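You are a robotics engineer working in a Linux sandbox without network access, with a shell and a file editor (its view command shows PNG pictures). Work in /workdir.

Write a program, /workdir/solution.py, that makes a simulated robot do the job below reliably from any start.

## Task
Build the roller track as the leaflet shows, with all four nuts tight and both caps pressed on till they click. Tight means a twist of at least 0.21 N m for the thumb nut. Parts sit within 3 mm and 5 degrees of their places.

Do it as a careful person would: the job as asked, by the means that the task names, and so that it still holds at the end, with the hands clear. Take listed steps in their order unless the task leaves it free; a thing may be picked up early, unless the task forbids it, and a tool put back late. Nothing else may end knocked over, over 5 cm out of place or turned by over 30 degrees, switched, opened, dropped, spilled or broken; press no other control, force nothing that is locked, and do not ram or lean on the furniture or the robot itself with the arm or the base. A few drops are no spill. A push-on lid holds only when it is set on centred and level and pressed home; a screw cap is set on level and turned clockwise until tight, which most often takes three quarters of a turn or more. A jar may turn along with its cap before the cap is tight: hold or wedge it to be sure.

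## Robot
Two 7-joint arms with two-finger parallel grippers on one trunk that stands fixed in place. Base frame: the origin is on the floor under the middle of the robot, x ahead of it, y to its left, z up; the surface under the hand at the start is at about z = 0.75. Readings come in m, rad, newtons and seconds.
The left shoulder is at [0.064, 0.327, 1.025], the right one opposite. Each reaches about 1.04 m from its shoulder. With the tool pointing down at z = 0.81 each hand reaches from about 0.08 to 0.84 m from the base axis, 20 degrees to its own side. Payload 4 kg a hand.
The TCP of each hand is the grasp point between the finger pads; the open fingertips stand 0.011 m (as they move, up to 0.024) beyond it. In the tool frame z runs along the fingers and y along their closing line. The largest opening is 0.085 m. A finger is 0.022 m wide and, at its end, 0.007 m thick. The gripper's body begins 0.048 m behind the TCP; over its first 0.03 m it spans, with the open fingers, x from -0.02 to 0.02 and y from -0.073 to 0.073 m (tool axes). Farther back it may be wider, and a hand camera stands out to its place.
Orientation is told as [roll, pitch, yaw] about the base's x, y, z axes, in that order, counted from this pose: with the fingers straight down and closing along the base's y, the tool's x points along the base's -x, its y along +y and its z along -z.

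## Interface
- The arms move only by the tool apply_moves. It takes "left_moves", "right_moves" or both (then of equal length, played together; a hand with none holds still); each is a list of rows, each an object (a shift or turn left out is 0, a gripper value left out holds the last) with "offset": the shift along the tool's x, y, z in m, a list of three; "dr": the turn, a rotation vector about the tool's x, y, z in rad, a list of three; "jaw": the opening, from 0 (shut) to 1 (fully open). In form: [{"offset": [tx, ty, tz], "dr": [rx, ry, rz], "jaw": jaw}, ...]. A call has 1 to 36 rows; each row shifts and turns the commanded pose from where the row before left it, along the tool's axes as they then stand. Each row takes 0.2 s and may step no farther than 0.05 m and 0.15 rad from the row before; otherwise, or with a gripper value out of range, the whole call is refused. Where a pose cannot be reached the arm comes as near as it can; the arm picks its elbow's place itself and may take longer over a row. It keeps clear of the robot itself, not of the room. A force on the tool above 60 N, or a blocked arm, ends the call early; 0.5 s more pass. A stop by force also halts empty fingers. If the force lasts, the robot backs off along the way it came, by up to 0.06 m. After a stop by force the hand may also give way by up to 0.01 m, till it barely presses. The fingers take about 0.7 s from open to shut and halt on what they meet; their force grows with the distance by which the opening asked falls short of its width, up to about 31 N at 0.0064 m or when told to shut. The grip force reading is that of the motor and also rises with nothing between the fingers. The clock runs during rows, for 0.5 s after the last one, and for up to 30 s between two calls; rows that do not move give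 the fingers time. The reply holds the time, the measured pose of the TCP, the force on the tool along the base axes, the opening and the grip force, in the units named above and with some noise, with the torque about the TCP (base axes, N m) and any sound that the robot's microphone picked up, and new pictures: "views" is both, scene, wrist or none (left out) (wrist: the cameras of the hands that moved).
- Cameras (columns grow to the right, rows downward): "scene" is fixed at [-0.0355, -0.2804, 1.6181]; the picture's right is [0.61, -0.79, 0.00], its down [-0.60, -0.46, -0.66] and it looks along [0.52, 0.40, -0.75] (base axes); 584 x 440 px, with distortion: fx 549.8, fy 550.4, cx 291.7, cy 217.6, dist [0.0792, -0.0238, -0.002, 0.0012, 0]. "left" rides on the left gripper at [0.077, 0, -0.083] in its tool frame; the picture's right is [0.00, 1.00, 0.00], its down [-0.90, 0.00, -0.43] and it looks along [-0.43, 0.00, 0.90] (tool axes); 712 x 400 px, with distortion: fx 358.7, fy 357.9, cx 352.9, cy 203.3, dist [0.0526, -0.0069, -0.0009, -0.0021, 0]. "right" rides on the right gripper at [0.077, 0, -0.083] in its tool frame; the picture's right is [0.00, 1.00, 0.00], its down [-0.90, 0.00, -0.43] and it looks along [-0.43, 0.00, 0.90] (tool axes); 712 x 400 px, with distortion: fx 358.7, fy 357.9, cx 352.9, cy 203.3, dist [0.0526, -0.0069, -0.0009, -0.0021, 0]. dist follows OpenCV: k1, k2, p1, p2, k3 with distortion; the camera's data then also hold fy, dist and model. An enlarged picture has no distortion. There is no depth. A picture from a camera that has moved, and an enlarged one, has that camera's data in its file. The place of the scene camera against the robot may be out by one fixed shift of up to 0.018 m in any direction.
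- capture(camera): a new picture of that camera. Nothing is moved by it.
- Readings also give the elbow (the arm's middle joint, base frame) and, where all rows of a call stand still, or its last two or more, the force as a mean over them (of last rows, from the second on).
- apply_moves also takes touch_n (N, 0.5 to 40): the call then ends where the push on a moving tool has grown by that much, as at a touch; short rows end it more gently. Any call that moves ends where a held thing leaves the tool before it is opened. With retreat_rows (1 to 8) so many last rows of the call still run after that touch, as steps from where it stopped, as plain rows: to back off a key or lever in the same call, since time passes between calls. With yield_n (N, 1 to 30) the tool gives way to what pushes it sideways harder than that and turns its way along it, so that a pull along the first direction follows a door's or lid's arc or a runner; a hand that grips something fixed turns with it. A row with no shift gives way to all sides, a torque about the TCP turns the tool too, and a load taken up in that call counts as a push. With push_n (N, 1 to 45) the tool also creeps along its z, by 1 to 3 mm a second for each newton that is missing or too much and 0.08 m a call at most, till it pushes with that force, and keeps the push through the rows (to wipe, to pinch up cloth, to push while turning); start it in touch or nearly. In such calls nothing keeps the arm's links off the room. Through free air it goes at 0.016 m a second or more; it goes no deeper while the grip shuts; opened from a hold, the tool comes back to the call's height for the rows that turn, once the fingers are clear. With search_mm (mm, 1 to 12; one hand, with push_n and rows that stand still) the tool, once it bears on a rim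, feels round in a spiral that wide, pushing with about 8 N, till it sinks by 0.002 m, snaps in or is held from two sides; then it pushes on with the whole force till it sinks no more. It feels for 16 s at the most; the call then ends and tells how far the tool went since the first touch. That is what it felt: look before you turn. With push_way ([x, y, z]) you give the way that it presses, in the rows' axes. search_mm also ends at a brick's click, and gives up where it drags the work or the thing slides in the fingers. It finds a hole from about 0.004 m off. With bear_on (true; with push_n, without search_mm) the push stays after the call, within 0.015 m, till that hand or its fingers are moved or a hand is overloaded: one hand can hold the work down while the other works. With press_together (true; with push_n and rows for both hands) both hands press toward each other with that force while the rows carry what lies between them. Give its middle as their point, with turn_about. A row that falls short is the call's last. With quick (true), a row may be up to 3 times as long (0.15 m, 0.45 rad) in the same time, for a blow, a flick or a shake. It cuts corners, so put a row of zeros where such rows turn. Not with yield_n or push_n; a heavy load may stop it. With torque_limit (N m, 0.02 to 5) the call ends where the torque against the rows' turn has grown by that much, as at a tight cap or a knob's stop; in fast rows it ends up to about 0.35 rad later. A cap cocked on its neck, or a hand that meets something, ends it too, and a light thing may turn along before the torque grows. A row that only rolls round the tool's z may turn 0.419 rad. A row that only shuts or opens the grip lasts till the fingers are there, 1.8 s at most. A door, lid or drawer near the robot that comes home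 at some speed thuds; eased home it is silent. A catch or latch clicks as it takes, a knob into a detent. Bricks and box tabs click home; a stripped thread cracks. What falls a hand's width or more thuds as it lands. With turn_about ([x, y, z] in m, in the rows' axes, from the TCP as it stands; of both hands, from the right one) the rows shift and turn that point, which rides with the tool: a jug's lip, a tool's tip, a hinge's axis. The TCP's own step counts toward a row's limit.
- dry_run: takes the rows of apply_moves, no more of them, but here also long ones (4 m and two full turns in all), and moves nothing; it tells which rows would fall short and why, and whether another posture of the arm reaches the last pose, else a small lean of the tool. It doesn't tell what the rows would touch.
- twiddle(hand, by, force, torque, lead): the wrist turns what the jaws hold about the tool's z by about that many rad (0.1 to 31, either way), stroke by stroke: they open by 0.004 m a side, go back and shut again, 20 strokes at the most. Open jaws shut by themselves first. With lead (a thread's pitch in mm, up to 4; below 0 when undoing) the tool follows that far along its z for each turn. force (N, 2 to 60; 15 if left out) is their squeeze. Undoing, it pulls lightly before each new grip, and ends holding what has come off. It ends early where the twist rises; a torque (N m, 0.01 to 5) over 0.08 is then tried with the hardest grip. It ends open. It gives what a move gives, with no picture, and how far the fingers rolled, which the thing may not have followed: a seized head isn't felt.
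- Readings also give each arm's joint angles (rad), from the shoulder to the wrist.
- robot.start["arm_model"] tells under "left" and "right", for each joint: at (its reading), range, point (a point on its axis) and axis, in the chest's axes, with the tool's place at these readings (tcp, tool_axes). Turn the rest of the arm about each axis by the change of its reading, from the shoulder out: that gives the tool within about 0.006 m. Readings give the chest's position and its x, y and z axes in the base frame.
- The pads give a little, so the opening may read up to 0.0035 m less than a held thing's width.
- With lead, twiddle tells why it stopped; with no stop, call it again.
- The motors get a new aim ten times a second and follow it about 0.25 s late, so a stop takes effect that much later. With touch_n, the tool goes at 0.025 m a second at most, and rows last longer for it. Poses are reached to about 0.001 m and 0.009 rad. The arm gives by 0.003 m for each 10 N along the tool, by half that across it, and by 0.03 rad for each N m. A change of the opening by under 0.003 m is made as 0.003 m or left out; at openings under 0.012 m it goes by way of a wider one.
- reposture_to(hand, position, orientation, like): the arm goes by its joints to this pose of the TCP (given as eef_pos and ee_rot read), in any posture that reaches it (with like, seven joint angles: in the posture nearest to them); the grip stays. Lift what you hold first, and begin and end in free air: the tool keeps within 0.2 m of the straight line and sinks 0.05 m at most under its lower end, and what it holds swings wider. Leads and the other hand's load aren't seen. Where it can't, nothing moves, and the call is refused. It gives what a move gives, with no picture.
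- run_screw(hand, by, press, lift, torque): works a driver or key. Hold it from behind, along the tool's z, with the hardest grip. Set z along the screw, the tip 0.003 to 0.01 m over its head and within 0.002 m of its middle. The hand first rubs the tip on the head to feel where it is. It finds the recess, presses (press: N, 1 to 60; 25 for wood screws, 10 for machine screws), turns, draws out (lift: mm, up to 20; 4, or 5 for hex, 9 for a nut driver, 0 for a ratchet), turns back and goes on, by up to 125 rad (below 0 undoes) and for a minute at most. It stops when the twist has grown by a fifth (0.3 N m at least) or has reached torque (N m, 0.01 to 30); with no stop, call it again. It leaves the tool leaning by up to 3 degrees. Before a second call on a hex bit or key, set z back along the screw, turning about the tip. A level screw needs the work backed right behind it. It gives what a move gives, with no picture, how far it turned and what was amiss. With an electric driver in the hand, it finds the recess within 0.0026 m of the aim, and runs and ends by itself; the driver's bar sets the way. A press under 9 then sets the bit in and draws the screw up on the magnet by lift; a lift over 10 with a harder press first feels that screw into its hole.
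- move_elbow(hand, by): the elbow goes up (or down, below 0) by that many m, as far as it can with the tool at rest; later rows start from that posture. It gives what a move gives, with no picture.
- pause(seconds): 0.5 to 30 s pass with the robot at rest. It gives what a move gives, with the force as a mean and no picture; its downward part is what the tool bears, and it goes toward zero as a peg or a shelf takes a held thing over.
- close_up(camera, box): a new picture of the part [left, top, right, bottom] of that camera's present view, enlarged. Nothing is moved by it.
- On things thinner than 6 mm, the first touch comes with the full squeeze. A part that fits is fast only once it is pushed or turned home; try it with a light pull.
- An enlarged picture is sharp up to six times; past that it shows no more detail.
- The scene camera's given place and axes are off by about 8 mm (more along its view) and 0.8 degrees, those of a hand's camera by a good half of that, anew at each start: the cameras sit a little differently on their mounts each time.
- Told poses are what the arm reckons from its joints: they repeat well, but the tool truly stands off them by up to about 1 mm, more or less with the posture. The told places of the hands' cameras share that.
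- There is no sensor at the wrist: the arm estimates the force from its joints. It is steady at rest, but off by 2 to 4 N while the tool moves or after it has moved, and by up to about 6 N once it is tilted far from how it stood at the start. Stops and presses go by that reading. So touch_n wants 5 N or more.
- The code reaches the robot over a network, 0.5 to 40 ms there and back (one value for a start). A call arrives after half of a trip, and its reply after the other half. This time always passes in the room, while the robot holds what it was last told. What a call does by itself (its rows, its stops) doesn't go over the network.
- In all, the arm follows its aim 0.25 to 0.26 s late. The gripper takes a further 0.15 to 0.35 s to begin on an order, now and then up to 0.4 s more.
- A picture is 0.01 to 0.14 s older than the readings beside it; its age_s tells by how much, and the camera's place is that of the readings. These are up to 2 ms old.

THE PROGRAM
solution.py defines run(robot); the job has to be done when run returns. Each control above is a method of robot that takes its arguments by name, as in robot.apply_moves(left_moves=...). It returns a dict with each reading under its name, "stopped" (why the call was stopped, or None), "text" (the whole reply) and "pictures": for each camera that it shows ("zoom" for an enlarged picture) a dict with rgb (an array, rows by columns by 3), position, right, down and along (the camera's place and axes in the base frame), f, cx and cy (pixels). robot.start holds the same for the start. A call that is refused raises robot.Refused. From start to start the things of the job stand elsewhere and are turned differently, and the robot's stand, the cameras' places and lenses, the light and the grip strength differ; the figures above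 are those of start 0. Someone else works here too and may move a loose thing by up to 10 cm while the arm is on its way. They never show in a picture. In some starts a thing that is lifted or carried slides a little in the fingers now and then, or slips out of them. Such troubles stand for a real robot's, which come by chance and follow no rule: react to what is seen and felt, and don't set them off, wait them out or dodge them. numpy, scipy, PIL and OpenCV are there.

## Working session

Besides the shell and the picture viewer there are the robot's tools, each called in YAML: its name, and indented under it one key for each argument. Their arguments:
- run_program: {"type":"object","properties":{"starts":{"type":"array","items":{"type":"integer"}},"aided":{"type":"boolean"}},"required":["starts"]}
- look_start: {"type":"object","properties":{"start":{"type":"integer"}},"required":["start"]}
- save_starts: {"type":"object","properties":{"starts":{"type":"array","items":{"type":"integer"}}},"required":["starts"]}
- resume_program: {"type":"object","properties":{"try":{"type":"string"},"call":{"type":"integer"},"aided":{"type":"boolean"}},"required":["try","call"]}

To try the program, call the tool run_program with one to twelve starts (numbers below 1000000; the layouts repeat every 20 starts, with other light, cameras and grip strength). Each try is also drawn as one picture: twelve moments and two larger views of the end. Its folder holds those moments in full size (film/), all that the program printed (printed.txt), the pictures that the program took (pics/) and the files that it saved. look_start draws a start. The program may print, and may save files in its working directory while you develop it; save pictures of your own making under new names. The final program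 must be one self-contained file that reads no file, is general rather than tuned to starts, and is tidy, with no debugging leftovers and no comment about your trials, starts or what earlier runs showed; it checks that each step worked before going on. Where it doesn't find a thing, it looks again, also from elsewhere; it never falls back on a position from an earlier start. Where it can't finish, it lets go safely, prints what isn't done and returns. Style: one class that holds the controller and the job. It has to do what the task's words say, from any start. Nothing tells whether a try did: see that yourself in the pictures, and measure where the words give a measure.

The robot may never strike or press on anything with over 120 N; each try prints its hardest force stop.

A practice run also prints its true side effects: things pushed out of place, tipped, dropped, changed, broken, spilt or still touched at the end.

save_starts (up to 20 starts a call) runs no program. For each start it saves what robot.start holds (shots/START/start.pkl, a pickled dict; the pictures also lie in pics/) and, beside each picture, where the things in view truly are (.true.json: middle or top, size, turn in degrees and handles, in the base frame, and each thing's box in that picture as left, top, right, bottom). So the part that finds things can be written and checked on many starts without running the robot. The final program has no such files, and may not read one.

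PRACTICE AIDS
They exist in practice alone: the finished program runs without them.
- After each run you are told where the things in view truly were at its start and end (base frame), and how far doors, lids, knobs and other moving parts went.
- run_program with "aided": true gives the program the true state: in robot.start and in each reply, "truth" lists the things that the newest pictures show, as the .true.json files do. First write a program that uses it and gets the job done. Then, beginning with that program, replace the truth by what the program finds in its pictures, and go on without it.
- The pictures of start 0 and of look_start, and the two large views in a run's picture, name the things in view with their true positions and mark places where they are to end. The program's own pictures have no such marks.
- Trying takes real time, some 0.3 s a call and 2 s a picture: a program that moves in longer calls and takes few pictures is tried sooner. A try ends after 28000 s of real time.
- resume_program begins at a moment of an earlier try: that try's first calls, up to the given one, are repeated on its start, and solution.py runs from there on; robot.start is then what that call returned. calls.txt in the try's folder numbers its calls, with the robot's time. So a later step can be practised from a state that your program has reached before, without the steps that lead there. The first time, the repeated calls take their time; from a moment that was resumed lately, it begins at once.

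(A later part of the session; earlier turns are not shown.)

```bash
cd /workdir; cat src/b0_head.py src/c_motion.py src/d_world.py
```

```text
class RollerTrack:
    """Drives the robot through the job. A step that goes wrong raises RuntimeError and is tried afresh."""

    def __init__(self, robot):
        self.robot, self.state = robot, robot.start
        joints = {hand: np.array(robot.start['arm_model'][hand]['point']) for hand in SIDE}
        self.shoulder = {hand: robot.start['chest position'] + points[1] @ np.array(robot.start['chest axes'])
                         for hand, points in joints.items()}
        links = np.diff([*joints['left'][1::2], robot.start['arm_model']['left']['tcp']], axis=0)
        self.upper_arm, self.forearm, self.hand_length = norm(links, axis=1)
        self.mount = {hand: np.eye(4) for hand in SIDE}
        self.gain, self.calibrated = {}, set()
        self.first_view = {hand: self.make_view(hand, robot.start['pictures'][hand]) for hand in SIDE}
        self.on_tool = {hand: inv(view.tool) @ view.told for hand, view in self.first_view.items()}
        self.grid = np.dstack(np.meshgrid(np.arange(0.2, 0.98, CELL), np.arange(-0.66, 0.66, CELL), indexing='ij'))
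        self.surface = TABLE
        self.overview, self.surveys, self.misses, self.snags = [], 0, [], []
        self.back_edge = 0.0
        self.frame, self.parts, self.put_in = None, [], {}
        self.held = None
        self.parked = set()


    # ------------------------------------------------------------ moving

    def call(self, control, **arguments):
        reply = getattr(self.robot, control)(**arguments)
        if 'left_eef_pos' in reply:
            self.state = reply
        return reply

    def tool(self, hand):
        turn = Rotation.from_euler('xyz', self.state[hand + '_ee_rot']).as_rotvec()
        return pose(self.state[hand + '_eef_pos'], turn) @ FINGERS_DOWN

    def opening(self, hand):
        return self.state[hand + '_width']

    def posture(self, hand, tools):
        """How an arm stands at tool poses, elbow up: its bearing and reach, and its wrist's twist, bend and droop."""
        along = tools[..., :3, 2]
        way = tools[..., :3, 3] - self.hand_length * along - self.shoulder[hand]
        stretch = norm(way, axis=-1, keepdims=True)
        cosine = np.clip((self.forearm ** 2 + stretch ** 2 - self.upper_arm ** 2) / (2 * self.forearm * stretch), -1, 1)
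        level = unit(np.cross(UP, way))
        forearm = cosine * unit(way) + np.sqrt(1 - cosine ** 2) * np.cross(level, unit(way))
        twist = np.arctan2(-dot(forearm, tools[..., :3, 1]), -dot(forearm, tools[..., :3, 0])) % (2 * np.pi)
        return Record(bearing=np.arctan2(way[..., 1], way[..., 0]), way=way, forearm=forearm, twist=twist,
                      bend=np.arccos(np.clip(dot(forearm, along), -1, 1)), droop=dot(np.cross(level, forearm), along))

    def strain(self, hand, tools, lift=0.0):
        """How awkward tool poses are for an arm; infinite where it cannot take them and rise from them by `lift`."""
        arm = self.posture(hand, tools)
        spare = self.upper_arm + self.forearm - 0.008 - norm(arm.way + lift * UP, axis=-1)
        lean, twist = np.arccos(np.clip(-tools[..., 2, 2], -1, 1)), abs(arm.twist - np.pi)
        cost = 3 * lean ** 2 + 0.6 * ramp(spare, 0.04, 0) ** 2 + ramp(twist, 1.8, 2.7) ** 2 + 0.03 * twist
        past_middle = -SIDE[hand] * (self.shoulder[hand][1] + arm.way[..., 1])
        possible = ((spare > 0) & (norm(arm.way[..., :2], axis=-1) > 0.24) & (past_middle < 0.28) & (twist < 2.7)
                    & (arm.bend > 0.4) & (arm.bend < 1.9) & (arm.droop > -0.1) & (lean < 1.14))
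        return np.where(possible, cost, np.inf)

    def within_reach(self, hand, tool):
        """A tool pose, turned toward the line of the forearm and drawn toward the shoulder as far as needed."""
        arm = self.posture(hand, tool)
        tool = nudged(tool, turn=max(0, arm.bend - 1.92) * unit(np.cross(tool[:3, 2], arm.forearm)))
        way = self.posture(hand, tool).way
        level = np.sqrt((self.upper_arm + self.forearm - 0.015) ** 2 - way[2] ** 2)
        return nudged(tool, -unit(way * [1, 1, 0]) * max(0, norm(way[:2]) - level))

    def move(self, hand, *targets, step=0.045, jaw=None, **options):
        """Takes the tool through poses in straight lines, and says why if it was stopped."""
        now, rows = self.tool(hand), []
        twist = np.pi - SIDE[hand] * self.state[hand + '_joint angles'][6]
        here = np.hstack([now[:3, 3], *yaw_and_lean(now, self.posture(hand, now).bearing + twist)])
        for target in targets:
            arm = self.posture(hand, target)
            there = np.hstack([target[:3, 3], *yaw_and_lean(target, arm.bearing + arm.twist)])
            change = there - here
            count = int(max(norm(change[:3]) / step, (abs(change[3]) + norm(change[4:])) / 0.14)) + 1
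            for each in np.linspace(here, there, count + 1)[1:]:
                then = tool_pose(each[:3], each[3], each[4:])
                rows.append({'offset': (inv(now) @ then)[:3, 3].tolist(), 'dr': turn_of(inv(now) @ then).tolist()})
                now = then
            here = there
        if jaw is not None:
            rows[0]['jaw'] = min(jaw / FULL_OPENING, 1.0)
        self.parked.discard(hand)
        for first in range(0, len(rows), 36):
            stopped = self.call('apply_moves', **{hand + '_moves': rows[first:first + 36]}, **options)['stopped']
            if stopped:
                return stopped
        return None

    def glide(self, hand, *targets, **options):
        """A move through free air, which has to arrive."""
        stopped = self.move(hand, *targets, **options)
        error = inv(self.tool(hand)) @ targets[-1]
        if stopped or norm(error[:3, 3]) > 0.008 or norm(turn_of(error)) > 0.05:
            raise RuntimeError(f'the {hand} hand did not get where it was going ({stopped})')

    def ceiling(self):
        """The height at which the empty hand passes over all that is known."""
        tops = [placed(part.pose, part.kind.corners)[:, 2].max() for part in self.parts]
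        return HEADROOM + max([self.surface + FRAME.corners[:, 2].max(), *tops])

    def travel(self, hand, target, jaw=None):
        """Goes to a pose by way of a height that clears the work, with the other arm out of the way."""
        for other in SIDE.keys() - {hand}:
            self.park(other)
        now = self.tool(hand)
        error = inv(now) @ target
        if norm((target - now)[:2, 3]) < 0.015 and norm(turn_of(error)) < 0.15:
            return self.glide(hand, target, jaw=jaw)
        ceiling = self.ceiling()
        if self.held:
            ceiling += max(0, -min(placed(each @ self.held.grip, self.held.part.kind.corners)[:, 2].min() - each[2, 3]
                                   for each in (now, target)) - 0.04)
        over = [self.within_reach(hand, raised(each, ceiling - each[2, 3])) if each[2, 3] < ceiling - 0.005 else each
                for each in (now, target)]
        self.glide(hand, *(over[1:] if over[0] is now else over), jaw=jaw)
        if over[1] is not target:
            self.glide(hand, target, step=0.03)

    def push(self, hand, force, **options):
        """Presses straight down with a force, and gives the reply's text."""
        way = (-UP @ self.tool(hand)[:3, :3]).tolist()
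        return self.call('apply_moves', **{hand + '_moves': [{}] * 8}, push_n=force, push_way=way, **options)['text']

    def set_jaws(self, hand, opening):
        self.call('apply_moves', **{hand + '_moves': [{'jaw': min(opening / FULL_OPENING, 1.0)}]})

    def park(self, hand):
        """Takes an arm to its own side and gives it the posture that the plans count on."""
        if hand in self.parked:
            return
        now = self.tool(hand)
        if now[2, 3] < self.ceiling() + 0.06:
            self.move(hand, self.within_reach(hand, raised(now, self.ceiling() + 0.07 - now[2, 3])))
        self.call('reposture_to', hand=hand, position=[0.34, 0.48 * SIDE[hand], TABLE + 0.28],
                  orientation=[0, 0, QUARTER * SIDE[hand]], like=ELBOW_UP)
        self.parked.add(hand)

    def look(self, hand, part=None):
        """A view from a hand's camera, enlarged round a part if one is given."""
        if part is None:
            return self.make_view(hand, self.call('capture', camera=hand)['pictures'][hand])
        wide = self.first_view[hand]
        camera = self.tool(hand) @ self.on_tool[hand] @ self.mount[hand]
        pixels, depth = project(wide, camera, placed(part.pose, part.kind.corners))
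        size, margin = np.array(wide.rgb.shape[1::-1]), 0.014 * wide.focal[0] / np.median(depth)
        low, high = np.clip([pixels.min(0) - margin, pixels.max(0) + margin], 0, size)
        half = size * np.clip(np.max((high - low) / size), 0.25, 1) / 2
        middle = np.clip((low + high) / 2, half, size - half)
        box = [int(each) for each in (*(middle - half), *(middle + half))]
        return self.make_view(hand, self.call('close_up', camera=hand, box=box)['pictures']['zoom'])

    # ------------------------------------------------------------ knowing where things are

    def known(self):
        return [self.frame] + self.parts if self.frame else []

    def seated(self, kind=None):
        return [part for part in self.parts if part.seat is not None and (kind is None or part.kind is kind)]

    def loose(self, kind=None):
        return [part for part in self.parts if part.seat is None and (kind is None or part.kind is kind)]

    def survey(self):
        """Looks over the table with both hands, each time from other places, and finds the frame and the parts."""
        self.overview = []
        ahead = (0, -0.06, 0.04)[self.surveys % 3]
        self.surveys += 1
        for hand in SIDE:
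            self.park(hand)
        for hand in ('right', 'left'):
            for x, y, yaw in LOOKOUTS:
                spot = tool_pose((x + ahead, y * SIDE[hand], TABLE + 0.29), yaw * SIDE[hand])
                self.travel(hand, self.within_reach(hand, spot), jaw=FULL_OPENING)
                self.overview.append(self.look(hand))
            if hand not in self.calibrated:
                self.balance(hand, self.overview[-len(LOOKOUTS):])
                self.find_frame()
                self.calibrate(hand)
        self.find_frame()
        self.back_edge = max(self.back_edge, self.frame.pose[0, 3] + 0.11)
        self.take_stock()

    def take_stock(self):
        """Finds out from the overview which parts are seated and where the others lie."""
        last_seen, self.parts = self.loose(), []
        for _ in range(2):    # the second time round, it is known which loose parts may hide seated ones
            self.review_seats()
            for kind in LEAFLET_ORDER:
                self.find_loose(kind, [part.pose for part in last_seen if part.kind is kind])
            if len(self.seated()) == len(self.put_in):
                break

    def review_seats(self):
        """Forgets the loose parts, and those of the uppermost kind that the overview does not show in their seats."""
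        uppermost = max((ORDER_OF[part.kind.name] for part in self.put_in.values()), default=0)
        seats = [self.frame.pose @ part.seat for part in self.put_in.values()]
        self.parts = [part for part in self.loose() if all(norm((part.pose - seat)[:3, 3]) > 0.012 for seat in seats)]
        for part in sorted(self.put_in.values(), key=lambda each: ORDER_OF[each.kind.name]):
            part.pose = self.frame.pose @ part.seat
            part.views = self.best_views(part.pose[:3, 3])
            fastened = part.home or part.turned > 3
            if fastened or ORDER_OF[part.kind.name] < uppermost or self.sits(part, part.seat):
                self.parts.append(part)
        self.parts = self.seated()

    def sits(self, part, seat):
        """Whether its views show a part in a seat."""
        where = self.frame.pose @ seat
        fit = self.fit(part.kind, where, part.views, [0.002] * 3 + [0.03] * 3, 0.004, self.solids_near(part))
        error = inv(where) @ fit.pose
        return fit.support > 0.45 and norm(error[:3, 3]) < 0.0035 and norm(turn_of(error)) < 0.06

    def loaded_frame(self):
        """The frame's shape, with what hides its outline: the parts seated on it and the shade under its rollers."""
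        load = [faces_at(part.seat, each) + (0, 0, 0, 0.002) for part in self.seated() for each in part.kind.pieces]
        load += [faces_at(pose(part.seat[:3, 3] * Y), SHADE) for part in self.seated(ROLLER)]
        return Record(**{**vars(FRAME), 'pieces': FRAME.pieces + [Record(faces=faces, paint=None) for faces in load]})

    def find_frame(self):
        paints = ['blue'] + [kind.paint for kind in (RAIL, STOP) if self.seated(kind)]
        guesses = [nudged(guess, (self.surface - guess[2, 3]) * UP, turn * UP) for turn in (0, np.pi)
                   for guess in self.candidates(FRAME, self.overview, self.surface + 0.04, paints)[:2]]
        spread = [0.02, 0.02, 1e-5 if self.calibrated else 0.01, 1e-5, 1e-5, 0.1]
        fits = [self.fit(self.loaded_frame(), guess, self.overview, spread, 0.015)
                for guess in guesses + ([self.frame.pose] if self.frame else [])]
        if not fits or max(fit.support for fit in fits) < 0.2:
            raise RuntimeError('the frame is not in sight')
        self.move_frame(max(fits, key=lambda fit: fit.evidence).pose)

    def move_frame(self, where):
        self.frame = self.frame or Record(kind=FRAME)
        self.frame.pose = pose((*where[:2, 3], self.surface), np.arctan2(where[1, 0], where[0, 0]) * UP)
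        for part in self.seated():
            part.pose = self.frame.pose @ part.seat

    def calibrate(self, hand):
        """Finds how a camera sits on its hand, from views of the frame from several sides."""
        side, middle = SIDE[hand], self.frame.pose[:3, 3] + 0.03 * UP
        bearing = self.posture(hand, tool_pose(middle, 0)).bearing
        views = [view for view in self.overview if view.hand == hand]
        for twist, lean in ((0.8, (0, 0)), (1.6, (-0.5, 0)), (2.4, (0, 0.45)), (3.9, (0, 0))):
            tool = tool_pose(middle, bearing + twist * side)
            tool = tool @ pose(turn=(lean[1] * side, lean[0], 0))
            camera = tool @ self.on_tool[hand]
            aim = camera[:3, 3] + 0.27 * unit(camera[:3, 2] - 0.15 * camera[:3, 1])
            self.travel(hand, self.within_reach(hand, nudged(tool, middle - aim)))
            views.append(self.look(hand))
        for twist in (1.5 * np.pi, 0.5 * np.pi):
            self.travel(hand, self.within_reach(hand, tool_pose(middle + 0.09 * UP, bearing + twist)))
            views.append(self.look(hand))
        if not self.calibrated:
            self.feel_surface(hand)
        self.match_camera(hand, views)

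    def feel_surface(self, hand):
        """Finds the height of the surface by touching it, straight below the hand, with the closed fingertips."""
        start = self.tool(hand)
        on_table = raised(start, TABLE + tip_length(0) - start[2, 3])
        self.set_jaws(hand, 0)
        self.glide(hand, raised(on_table, 0.035))
        self.move(hand, raised(on_table, -0.015), step=0.005, touch_n=7)
        self.push(hand, 8)
        height = self.tool(hand)[2, 3] - tip_length(0)
        self.glide(hand, start, step=0.03)
        if abs(height - TABLE) > 0.02:
            raise RuntimeError('the surface inside the frame could not be felt')
        self.surface = height
        self.move_frame(self.frame.pose)

    def match_camera(self, hand, views):
        """Fits the frame, with its pegs at either end, together with the place of a camera on its hand."""
        matches, spread = [], [0.02, 0.02, 1e-5, 0.001, 0.001, 0.1]
        for turn in (0, np.pi):
            where, self.mount[hand] = nudged(self.frame.pose, turn=turn * UP), np.eye(4)
            for reach in (0.015, 0.008, 0.003):
                fit = self.fit(FRAME, where, views, spread, reach, tune=True)
                where = fit.pose
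            matches.append((fit, self.mount[hand]))
        fit, self.mount[hand] = max(matches, key=lambda match: match[0].evidence)
        if fit.support < 0.6:
            self.mount[hand] = np.eye(4)
            raise RuntimeError(f'the {hand} camera could not be matched to the frame')
        self.move_frame(fit.pose)
        self.calibrated.add(hand)

    def track_frame(self, view):
        """Follows shifts of the frame, which stands loose; the larger a shift, the more has to speak for it."""
        screens = [faces_at(part.pose, each) for part in self.loose() for each in part.kind.pieces]
        if self.held:
            screens += [faces_at(view.tool @ self.held.grip, each) for each in self.held.part.kind.pieces]
        fits = [self.fit(self.loaded_frame(), self.frame.pose, [view], [far / 2, far / 2, 1e-5, 1e-5, 1e-5, 2 * far],
                         far, screens) for far in (0.001, 0.004, 0.015)]
        best = np.argmax([fit.evidence - doubt for fit, doubt in zip(fits, (0, 8, 20))])
        if fits[best].support > (0.55, 0.55, 0.75)[best]:
            self.move_frame(fits[best].pose)
        elif all(fit.support < 0.25 and fit.evidence < -25 for fit in fits):
            raise RuntimeError('the frame is not where it was')

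    def find_loose(self, kind, last_seen):
        """Adds the parts of a kind that show best in the overview: on the table, on the work or where last seen."""
        missing, found = len(kind.seats) - len(self.seated(kind)), []
        if not missing:
            return
        low, high = [self.candidates(kind, self.overview, self.surface + kind.rests[0][2, 3] + lift, [kind.paint])
                     for lift in (0, 0.045)]
        for guess in low + [each for each in high if self.over_frame(each[:3, 3])] + last_seen:
            part = Record(kind=kind, pose=guess, seat=None, home=False, turned=0.0, views=self.best_views(guess[:3, 3]))
            if not self.out_of_question(part):
                part.score = np.sort([0.2, *self.identify(part).scores])[-2:].mean()    # glare may spoil some views
                found.append(part)
        for part in sorted(found, key=lambda each: 0.1 * self.doubts(each) - each.score):
            if missing and part.score > 0.44 and not self.out_of_question(part):
                self.parts.append(part)
                missing -= 1

    def doubts(self, part):
        """How often a close look has failed to show a part at this place."""
        return sum(norm(spot - part.pose[:3, 3]) < 0.02 for spot in self.misses)

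    def over_frame(self, point):
        return np.all(abs(placed(inv(self.frame.pose), point)[:2]) < np.array(FRAME.plan_size) / 2 + 0.02)

    def best_views(self, point):
        """The views of the overview that show a point largest, past the fingers."""
        shown = []
        for view in self.overview:
            camera = self.camera(view)
            pixel, _ = project(view, camera, point)
            spans = [span(faces, camera[:3, 3], point - camera[:3, 3], 0.003) for faces in view.fingers]
            if inside(view, pixel, 15) and all(enter > leave for enter, leave in spans):
                shown.append((norm(point - camera[:3, 3]), len(shown), view))
        return [view for _, _, view in sorted(shown)[:4]]

    def out_of_question(self, part):
        """Whether a place is off the table's height, beyond the rollers' rack, or filled by something that is known."""
        middle = part.pose[:3, 3]
        _, along, height = placed(inv(self.frame.pose), middle)
        return not part.views or not -0.008 < height < 0.11 or along > 0.43 or any(
            np.all(faces[:, :3] @ middle - faces[:, 3] < 0.003) for faces in self.solids_near(part))

    def identify(self, part):
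        """Works out from its views where a loose part is and how it lies, preferring the plainest way that fits."""
        kind, screens = part.kind, self.solids_near(part)
        long = kind.plan_size[0] > 0.1
        shift = [0.01, 0.01, 0.004 if kind is ROLLER or len(part.views) < 2 else 0.01]

        def fit(guess, tilt, reach=0.004):
            return self.fit(kind, guess, part.views, shift + [tilt, tilt, 0.2], reach, screens)

        def better(best, others, margin):
            other = max(others, key=lambda each: each.evidence, default=best)
            return other if other.evidence > best.evidence + margin * (abs(best.evidence) + 25) else best

        first = fit(part.pose, 0.03, 0.012 if long else 0.006)
        lengthwise = first.pose[:3, 2 if kind.round else 0]
        there = pose(first.pose[:3, 3], np.arctan2(lengthwise[1], lengthwise[0]) * UP)
        plainest = kind.rests[2 if kind is CAP and self.shows_bore(part.views, first.pose) else 0]
        best = fit(there @ pose(turn=turn_of(plainest)), 1e-5)
        doubtful = best.support < 0.75
        for rest in kind.rests[1:]:
            headed = abs(rest[2, 0]) < 0.5 if long else abs(rest[2, 2]) > 0.99
            guesses = there @ spins(1 if headed else 8) @ pose(turn=turn_of(rest)) if headed or doubtful else ()
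            best = better(best, [fit(guess, 1e-5) for guess in guesses], 0.08)
        best = better(best, [fit(each.pose, 0.1 if long else 0.3) for each in (first, best)], 0.12)
        part.pose = self.unspun(best.pose) if kind.round else best.pose
        return best

    def shows_bore(self, views, cap):
        """Whether the top of a standing cap is dark in the middle, as it is with the mouth up."""
        rings = cap[:3, 3] + np.array([ring(radius, 0.006) for radius in (0.002, 0.006)])
        shades = [sample(view.rgb, project(view, self.camera(view), rings)[0]).mean((1, 2)) for view in views]
        return any(middle < 0.65 * border for middle, border in shades)

    @staticmethod
    def unspun(where):
        """The pose of a round part, turned about its axis so that its y is level."""
        tilt, heading = np.arccos(np.clip(where[2, 2], -1, 1)), np.arctan2(where[1, 2], where[0, 2])
        return pose(where[:3, 3], heading * UP) @ pose(turn=tilt * Y)
```

```bash
cd /workdir; cat src/e_plan.py src/b_vision.py
```

```text
    # ------------------------------------------------------------ planning grips

    def relief(self, without, snags=()):
        """A height map of the other known things and of the board, or of the table round a part that lies flat on it.

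        It comes twice: as it is, for the fingers, and with everything widened, for the rest of the hand.
        """
        heights = np.full(np.array(self.grid.shape[:2]) * round(CELL / FINE), self.surface, np.float32)
        bottom = placed(without.pose, without.kind.corners)[:, 2].min()
        if bottom < self.surface - 0.004 and abs(without.pose[2, :3]).max() > 0.995:
            row, column = np.ravel(self.cells(without.pose[None, :3, 3])).tolist()
            cv2.circle(heights, (column, row), round(0.06 / FINE), bottom, -1)
        for thing in [*self.known(), *snags]:
            for each in thing.kind.pieces if thing is not without else ():
                corners = placed(thing.pose, each.corners)
                bounds = np.array([corners.min(0) - 0.002, corners.max(0) + 0.003])
                patch = tuple(slice(*ends) for ends in self.cells(bounds))
                feet = np.dstack([self.grid[0, 0] + FINE * np.dstack(np.mgrid[patch]), 0 * heights[patch]])
                enter, leave = span(faces_at(thing.pose, each), feet, UP, 0.001)
                heights[patch] = np.maximum(heights[patch], np.where(enter < leave, leave - 0.001, 0))
        return heights, cv2.dilate(heights, np.ones((13, 13)))

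    def cells(self, points):
        """The rows and columns of the height map under points."""
        low, high = self.grid[0, 0], self.grid[-1, -1]
        return tuple(np.rint((np.clip(points[:, :2], low, high) - low) / FINE).astype(int).T)

    def needed_lift(self, tool, fingers, heights):
        """By how much a tool pose has to be raised for the hand to clear everything."""
        tips, body = placed(tool, fingers), placed(tool, HAND_BODY)
        return max(0, np.max(heights[0][self.cells(tips)] - tips[:, 2]) + 0.0025,
                   np.max(heights[1][self.cells(body)] - body[:, 2]) + 0.004)

    def grips(self, part, ends, final, onward):
        """The ways to hold a part at both ends of a carry, easiest first, as yet without regard to things near."""
        kind, options = part.kind, []
        shifts = [0] + [side * shift for shift in kind.shifts for side in (-1, 1)]
        lifts, rolls = (0.04, kind.entry + 0.01), zip((0, QUARTER), kind.widths)
        for hand, (roll, width), pitch, shift in product(SIDE, rolls, range(0, 360, 10), shifts):
            waist = np.array([0 if kind.round else shift, 0, kind.waist])
            grip = pose(waist, roll * X) @ pose(turn=np.radians(pitch) * Y)
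            grip = grip @ pose((shift - waist[0], 0, kind.bite - tip_length(width)))
            strains = [self.end_costs(hand, kind, end @ grip, lift) for end, lift in zip(ends, lifts)]
            twist_now = self.posture(hand, self.tool(hand)).twist
            strains[0] += 0.1 * abs(self.posture(hand, ends[0] @ grip).twist - twist_now)
            strains[1] += np.repeat(onward, len(kind.twins))
            if final:
                strains[1][(ends[1] @ grip)[:, 2, 2] > -0.75] = np.inf
            for room in (0.011, 0.005):
                extra = 0.15 * (hand in self.parked) + (room < 0.01) + (shift != 0) * (0.8 + 10 * abs(shift))
                options.append(Record(least=extra + strains[0].min() + strains[1].min(), extra=extra, strains=strains,
                                      hand=hand, width=width, room=room, waist=waist, grip=grip))
        return sorted((each for each in options if np.isfinite(each.least)), key=lambda each: each.least)

    def plan(self, part, goals, final=True, slant=0.0, onward=0.0):
        """The best way for one hand to take a part from where it lies to one of some poses, or None.

        Over a seat (`final`) the hand leans little. With `slant`, the closing fingers tip a bar toward the robot.
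        `onward` tells for each pose what the step after this one would cost.
        """
        kind, best = part.kind, None
        heights = self.relief(part, [snag for snag in self.snags if norm(snag.spot - part.pose[:3, 3]) < 0.006])
        start = nudged(part.pose, turn=-slant * part.pose[1, 0] * part.pose[:3, 0])
        ends = [start @ kind.twins, np.vstack([goal @ kind.twins for goal in goals])]
        for option in self.grips(part, ends, final, onward + np.zeros(len(goals))):
            if best and option.least > best.cost:
                break
            fingers = filling(finger_blocks(option.width + option.room), 0.004)
            chosen, cost, grip = [], option.extra, option.grip
            for end, strains in zip(ends, option.strains):
                order = [k for k in np.argsort(strains)[:20] if np.isfinite(strains[k])]
                lifts = np.array([self.needed_lift(end[k] @ grip, fingers, heights) for k in order])
                pick = np.argmin(strains[order] + 80 * lifts)
                chosen.append(end[order[pick]])
                grip = inv(chosen[-1]) @ raised(chosen[-1] @ grip, lifts[pick])
                cost += strains[order[pick]] + 80 * lifts[pick]
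            waist = placed(inv(grip), option.waist)
            spare = tip_length(option.width) - waist[2] - kind.least_bite
            holds = spare >= 0 and abs(waist[0]) < 0.009 and abs(waist[1]) < 0.004
            if holds and self.body_clears(kind, grip) and (best is None or cost < best.cost):
                grip = grip @ pose(waist[1] * Y)
                best = Record(cost=cost, hand=option.hand, part=part, width=option.width, room=option.room, spare=spare,
                              tool=chosen[0] @ grip, grip=inv(grip), start=chosen[0], goal=chosen[1], final=final)
        return best and self.with_lookout(best, heights)

    def with_lookout(self, plan, heights):
        """Adds to a plan the pose above it from which the hand, with its fingers well apart, takes its last look."""
        lift = self.needed_lift(plan.tool, filling(finger_blocks(plan.width + 0.03), 0.004), heights[1:] * 2)
        plan.over = self.within_reach(plan.hand, self.backed_off(plan.tool, max(HOVER, lift + 0.005)))
        return plan

    def end_costs(self, hand, kind, tools, lift):
        """The cost of holding a part in tool poses; hand and wrist keep over the work and on the robot's side of it."""
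        camera, wrist = tools @ [0.1, 0, -0.1, 1], tools @ [0, 0, -self.hand_length, 1]
        behind = np.maximum(camera[:, 0], tools[:, 0, 3] + 0.075 * abs(tools[:, 0, 1])) - self.back_edge
        middle = self.frame.pose[1, 3]
        beside = np.maximum(abs(wrist[:, 1] - middle) - 0.46, abs(camera[:, 1] - middle) - 0.51)
        costs = self.strain(hand, tools, lift) + 8 * np.maximum(behind, 0) + 20 * np.maximum(beside, 0)
        return np.where(abs(tools[:, 2, 1]) < (0.6 if kind is ROLLER else 0.3), costs, np.inf)

    @staticmethod
    def body_clears(kind, grip):
        points = placed(grip, HAND_BODY)
        return not any(np.any(np.all(points @ each.faces[:, :3].T < each.faces[:, 3] + 0.002, axis=1))
                       for each in kind.pieces)

    @staticmethod
    def easiest(tools, costs):
        """The hand and the tool pose that cost least, and that cost."""
        hand = min(costs, key=lambda each: costs[each].min())
        return hand, tools[np.argmin(costs[hand])], costs[hand].min()

    def elbow_room(self, part, ways, lane=0.0):
        """For each cell of the top view and each way to turn a part: how far it would lie there from all but even wood.

        A `lane` of that half width, from the frame to the robot, counts as taken.
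        """
        masks, rooms = [], []
        for view in self.overview:
            colours = np.log(cv2.GaussianBlur(view.rgb, (0, 0), 1.5) * self.gain[view.hand] + 0.06)
            even = cv2.morphologyEx(colours, cv2.MORPH_GRADIENT, np.ones((7, 7))).max(2) < 0.14
            masks.append(np.float32(even & (colours[..., 2] - colours[..., 0] < -0.15)))
        others, loose = [self.relief(without)[0][::3, ::3] > self.surface + 0.003 for without in (part, self.frame)]
        shaded = cv2.dilate(np.uint8(others | loose), np.ones((27, 27))) > 0
        wood = self.top_view(self.overview, self.surface, masks) > 0.4
        bare = (wood | shaded) & ~others & (abs(self.grid[..., 1] - self.frame.pose[1, 3]) >= lane)
        bare[:np.argmax(wood.mean(1) > 0.15) + 4] = False    # before the table's edge
        room = CELL * cv2.distanceTransform(np.uint8(bare), cv2.DIST_L2, 5)
        for way in ways:
            corners = np.rint((part.kind.corners @ way[:3, :3].T)[:, 1::-1] / CELL + 50).astype(np.int32)
            footprint = cv2.fillConvexPoly(np.zeros((101, 101), np.uint8), cv2.convexHull(corners), 1)
            rooms.append(cv2.erode(room, footprint))
        return np.dstack(rooms)

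    def free_places(self, part, rest):
        """For each of the three best spots beside the frame's path, the poses in which a part can rest there."""
        ways = spins(1 if part.kind.round and rest[2, 2] > 0.99 else 12) @ rest
        rooms = self.elbow_room(part, ways, 0.175)
        room = rooms.max(2)
        to_work = norm(self.grid - self.frame.pose[:2, 3] + (0.06, 0), axis=-1)
        score = np.minimum(room, 0.065) - 0.2 * to_work - 0.1 * norm(self.grid - part.pose[:2, 3], axis=-1)
        score[(room < 0.012) | (self.grid[..., 0] > self.back_edge - 0.03)] = -np.inf
        for _ in range(3):
            cell = np.unravel_index(np.argmax(score), score.shape)
            if np.isfinite(score[cell]):
                yield pose((*self.grid[cell], self.surface)) @ ways[rooms[cell] > 0.7 * min(room[cell], 0.03)]
                score[norm(self.grid - self.grid[cell], axis=-1) < 0.05] = -np.inf

    def plan_aside(self, part):
        """A way to lay a part on a free spot, the right way up or so that it can be turned on from there, or None."""
        rests = part.kind.rests[:1 if part.kind is RAIL else 3]
        for slant, step in product([0] if part.kind.round else [0, 0.27], range(len(rests))):
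            for places in self.free_places(part, rests[step]):
                onward = [self.turning_cost(part, where, rests[:step]) if step else 0 for where in places]
                plan = self.plan(part, places, final=False, slant=slant, onward=onward)
                if plan:
                    return plan
        return None

    def turning_cost(self, part, where, rests):
        """What it would cost to turn a part that lay in some pose into one of some other ways of lying, on the spot."""
        lying, part.pose = part.pose, where
        spot = pose((*where[:2, 3], self.surface))
        plan = self.plan(part, np.vstack([spot @ spins(12) @ rest for rest in rests]), final=False)
        part.pose = lying
        return plan.cost if plan else np.inf

    def plan_drag(self, part):
        """A way to slide a part away from things that leave no room for the fingers, with the fingertips on top of it.

        A rail that lies on its edge is drawn sideways by the very border of its top, so that it falls flat.
        """
        middle, heights = part.pose[:3, 3], self.relief(part)
        room = np.minimum(self.elbow_room(part, [part.pose])[..., 0], 0.04).repeat(3, 0).repeat(3, 1)
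        topple = part.kind is RAIL and abs(part.pose[2, 2]) < 0.5
        if topple:
            shifts = np.outer((-0.02, 0.02), unit(part.pose[:3, 2] * [1, 1, 0]))
            sides, yaws = [0], np.array([0, np.pi])
        else:
            shifts = np.vstack([ring(distance, 0, count=16) for distance in (0.015, 0.025, 0.035)])
            sides, yaws = [0, -0.008, 0.008], np.arange(24) * np.pi / 12
        rooms = np.array([room[self.cells(middle + share * shifts)] for share in (0, 0.3, 0.65, 1, 1)])
        best = np.argmax(rooms.sum(0))
        top = np.r_[middle[:2], placed(part.pose, part.kind.corners)[:, 2].max() + tip_length(0)]
        top += topple * 0.014 * unit(shifts[best])
        heading = np.arctan2(shifts[best, 1], shifts[best, 0])
        tools = np.array([tool_pose(top, heading + yaw) @ pose(side * X) for side in sides for yaw in yaws])
        fingers = filling(finger_blocks(0), 0.004)
        extra = [np.inf if self.needed_lift(tool, fingers, heights) else 50 * norm(tool[:3, 3] - top) for tool in tools]
        hand, tool, cost = self.easiest(tools, {hand: self.end_costs(hand, part.kind, tools, 0.04) + extra
                                                for hand in SIDE})
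        if np.isinf(cost) or (rooms[-1, best] < rooms[0, best] + 0.005 and not topple):
            raise RuntimeError(f'there is no way to grip the {part.kind.name} as it lies')
        return self.with_lookout(Record(hand=hand, part=part, width=0.02, tool=tool, grip=None, final=False,
                                        goal=nudged(part.pose, shifts[best])), heights)
    # ------------------------------------------------------------ measuring in pictures

    def make_view(self, hand, picture):
        axes = np.column_stack([picture[name] for name in ('right', 'down', 'along')])
        told, tool = pose(picture['position'], turn_of(axes)), self.tool(hand)
        return Record(hand=hand, told=told, tool=tool, lens=picture.get('dist', np.zeros(5)),
                      rgb=cv2.GaussianBlur(np.asarray(picture['rgb'], np.float32), (0, 0), 0.7),
                      focal=np.array([picture['f'], picture.get('fy', picture['f'])]),
                      middle=np.array([picture['cx'], picture['cy']]),
                      fingers=[faces_at(tool, each) for each in finger_blocks(self.opening(hand))])

    def camera(self, view):
        return view.told @ self.mount[view.hand]

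    def balance(self, hand, views):
        """Scales a camera's colours by the wood, which fills most of its pictures."""
        rgb = np.vstack([view.rgb[:240:4, ::4].reshape(-1, 3) for view in views])
        wood = rgb[(rgb[:, 0] > 1.1 * rgb[:, 2]) & (rgb[:, 0] < 2 * rgb[:, 2])]
        self.gain[hand] = (np.array([1.1, 1, 0.8]) / np.median(wood, axis=0)).astype(np.float32)

    def solids_near(self, part):
        """The faces of the other known things that may hide a part."""
        return [faces_at(other.pose, each) for other in self.known() if other is not part
                for each in other.kind.pieces
                if norm(placed(other.pose, each.corners.mean(0)) - part.pose[:3, 3]) < 0.25]

    def trace(self, kind, where, view, reach, screens):
        """Looks for the outline of a part within `reach` of where it should show.

        Gives, for each point of it that should be in sight: its place, the outward direction across the line of
        sight, the size of a pixel there, how far out the edge lies (nan if none), and how like the paint it is beyond.
        """
        camera = self.camera(view)
        eye, found = camera[:3, 3], []
        for paint, edges in kind.outline.items():
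            points, (ways, lefts, rights) = placed(where, edges[:, 0]), edges[:, 1:].swapaxes(0, 1) @ where[:3, :3].T
            sight = points - eye
            facing = -dot(unit(sight), np.array([lefts, rights]))
            side = 1 * (facing[0] > 0) - 1 * (facing[1] > 0)
            side[(facing.max(0) < GLANCING) & (dot(lefts, rights) < 0.5)] = 0
            pixels, depth = project(view, camera, points)
            crosswise = norm(np.cross(unit(sight), ways), axis=1) > 0.2
            keep = np.flatnonzero((side != 0) & inside(view, pixels, 5) & crosswise)
            for each in kind.pieces:
                enter, leave = span(faces_at(where, each), eye, sight[keep], -0.0002)
                keep = keep[(enter > leave) | ((enter > 0.999) & (paint != each.paint))]
            for faces in view.fingers + screens:
                enter, leave = span(faces, eye, sight[keep], 0.0005)
                keep = keep[(enter > leave) | (enter > 0.99)]
            if len(keep):
                outward = unit(np.cross(sight[keep], ways[keep])) * side[keep, None]
                pixel = depth[keep] / view.focal[0]
                offset, beyond = self.edge_offsets(view, paint, points[keep], ways[keep], outward, pixel, reach)
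                found.append(np.column_stack([points[keep], outward, pixel, offset, beyond]))
        return np.vstack(found) if found else np.zeros((0, 9))

    def edge_offsets(self, view, paint, points, ways, outward, pixel, reach):
        """Where, along short lines across an outline, the paint gives way, and how like it their outer ends are."""
        reach = np.maximum(reach, 2.5 * pixel)
        step = np.maximum(0.5 * pixel, reach / 24)
        half, gap = int(np.median(reach / step)) + 1, max(2, int(np.median(2 * pixel / step)))
        marks = np.arange(-half - gap, half + gap + 1)
        lines = points[:, None] + (step[:, None] * marks)[..., None] * outward[:, None]
        spread = ways * np.maximum(1.3 * pixel, 0.0003)[:, None]
        camera = self.camera(view)
        rgb = np.mean([sample(view.rgb, project(view, camera, lines + k * spread[:, None])[0]) for k in (-1, 0, 1)], 0)
        rgb *= self.gain[view.hand]
        like = likeness(rgb, paint)
        drop = like[:, :-2 * gap] - like[:, 2 * gap:]
        drop = np.clip(abs(drop) if paint == 'rim' else drop, 0, 1)
        change = (rgb[:, 2:] - rgb[:, :-2])[:, gap - 1:len(marks) - gap - 1]
        if paint in ('blue', 'yellow', 'red'):
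            tone = unit(np.sum(rgb * like[..., None] ** 4, axis=1, keepdims=True))
            change = change - 0.85 * tone * dot(change, tone)[..., None]    # mere shading makes no outline
        change = norm(change, axis=2)
        marks = marks[gap:-gap]
        best = np.argmax(drop * np.sqrt(change) * (1 - 0.4 * (marks / half) ** 2), axis=1)
        rows = np.arange(len(best))
        peak = change * (abs(marks - marks[best, None]) <= gap)
        peak = np.clip(peak - 0.7 * peak.max(1, keepdims=True), 0, None) + 1e-12
        offset = step * (peak @ marks) / peak.sum(1)
        offset[(drop[rows, best] <= 0.2) | (abs(offset) >= reach)] = np.nan
        return offset, like[:, -1] * (paint not in ('rim', 'band'))

    def fit(self, kind, start, views, spread, reach, screens=(), axes=np.eye(3), slide=(0, 0, 0), tune=False):
        """The pose near `start` at which a part's outline matches the views best.

        `spread` tells how far (3 shifts, 3 turns, along `axes`) it may be from `start`; the search begins `slide`
        away. With `tune`, the camera's place on the hand is fitted too. The outline may show a little swollen or
        shrunk. `support` is the share of the outline in sight that was found; `scores` tells it view by view, less the
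        share that has more of the paint outside (which for a rail may be the other rail, and is just left out);
        `evidence` counts the points found against those missed.
        """
        spread = np.r_[spread, np.array([6e-3] * 3 + [0.012] * 3) * (1 if tune else 1e-6), 0.5]
        basis = block_diag(np.kron(np.eye(4), axes), 1)
        stiffness = basis @ np.diag(spread ** -2.0) @ basis.T
        where, total = nudged(start, slide), np.r_[slide, np.zeros(10)]
        for reach in [*np.geomspace(reach, 0.001, 2 + int(2.5 * np.log(reach / 0.001))), 0.001]:
            traces = [self.trace(kind, where, view, reach, list(screens)) for view in views]
            slopes, offsets, weights = [], [], []
            for view, trace in zip(views, traces):
                trace, camera = trace[np.isfinite(trace[:, 7])], self.camera(view)
                points, outward, pixel = trace[:, :3], trace[:, 3:6], trace[:, 6]
                slopes.append(np.column_stack([
                    outward, np.cross(points - where[:3, 3], outward), -outward @ camera[:3, :3],
                    np.cross(camera[:3, 3] - points, outward) @ camera[:3, :3], pixel]))
                offsets.append(trace[:, 7] - total[12] * pixel)
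                weights.append(1 / (1.5 * pixel + 0.0002) ** 2 / (1 + len(trace) / 100))
            slopes, offsets, weights = np.vstack(slopes), np.concatenate(offsets), np.concatenate(weights)
            change = np.zeros(13)
            for scale in (1, 0.5, 0.3, 0.25, 0.25):
                weighted = slopes.T * weights / (1 + ((offsets - slopes @ change) / (scale * reach + 0.0003)) ** 2)
                change = np.linalg.solve(weighted @ slopes + stiffness, weighted @ offsets - stiffness @ total)
            total += change
            where = nudged(where, change[:3], change[3:6])
            if tune:
                self.mount[views[0].hand] = self.mount[views[0].hand] @ pose(change[6:9], change[9:12])
        misfits = [np.nan_to_num(trace[:, 7], nan=1) / (0.0004 + trace[:, 6]) for trace in traces]
        found = np.array([np.exp(-0.5 * misfit ** 2).sum() for misfit in misfits])
        spilt, sought = np.array([(trace[:, 8].sum(), len(trace)) for trace in traces]).T
        scores = found / (sought - spilt + 8) if kind is RAIL else (found - spilt) / (sought + 8)
        return Record(pose=where, support=found.sum() / (sought.sum() + 4), evidence=np.sum(found - sought / 2),
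                      scores=scores)

    def top_view(self, views, height, pictures):
        """The mean of pictures, as seen on a level plane from above."""
        points = np.dstack([self.grid, np.full(self.grid.shape[:2], height)])
        total, count = 0, 0
        for view, picture in zip(views, pictures):
            camera = self.camera(view)
            clear = np.ones(view.rgb.shape[:2], np.float32)
            for each in finger_blocks(FULL_OPENING):
                corners = project(view, camera, placed(view.tool, each.corners))[0]
                cv2.fillConvexPoly(clear, cv2.convexHull(np.clip(corners, -2000, 2000).astype(np.int32)), 0)
            pixels, _ = project(view, camera, points)
            steep = unit(camera[:3, 3] - points)[..., 2]
            weight = sample(cv2.erode(clear, np.ones((15, 15))), pixels) * inside(view, pixels)
            weight = weight * steep ** 6 * (steep > 0.6)
            total, count = total + sample(picture, pixels) * weight, count + weight
        return (total / (count + 1e-6)).astype(np.float32)

    def candidates(self, kind, views, height, paints):
        """Poses, likeliest first, at which a patch of a part's colour and size shows on a level plane."""
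        masks = [np.max([likeness(view.rgb * self.gain[view.hand], paint) for paint in paints], 0) ** 2
                 for view in views]
        top = self.top_view(views, height, masks)
        length, width = kind.plan_size
        cells = int((np.hypot(length, width) / 2 + 0.012) / CELL)
        offsets = CELL * np.dstack(np.mgrid[-cells:cells + 1, -cells:cells + 1])
        yaws = np.arange(0, np.pi, np.pi / 48) if length != width else np.zeros(1)
        scores = []
        for yaw in yaws:
            along, across = np.moveaxis(abs(offsets @ pose(turn=yaw * UP)[:2, :2]), -1, 0)
            if length == width:
                out = np.hypot(along, across) - length / 2
            else:
                out = np.maximum(along - length / 2, across - width / 2)
            body = (out < 0) & (out > -0.022)
            beside = ~body & (out < 0.012) & (out > -0.04)
            scores.append(cv2.filter2D(top, -1, (body / body.sum() - beside / beside.sum()).astype(np.float32)))
        score, found = np.max(scores, 0), []
        while score.max() > 0.25 and len(found) < 14:
            cell = np.unravel_index(np.argmax(score), score.shape)
            yaw = yaws[np.argmax([each[cell] for each in scores])]
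            found.append(nudged(pose((*self.grid[cell], height), turn_of(kind.rests[0])), turn=yaw * UP))
            along, across = np.moveaxis(abs((self.grid - self.grid[cell]) @ pose(turn=yaw * UP)[:2, :2]), -1, 0)
            score[(along < 0.6 * length + 0.005) & (across < 0.6 * width + 0.005)] = 0
        return found
```

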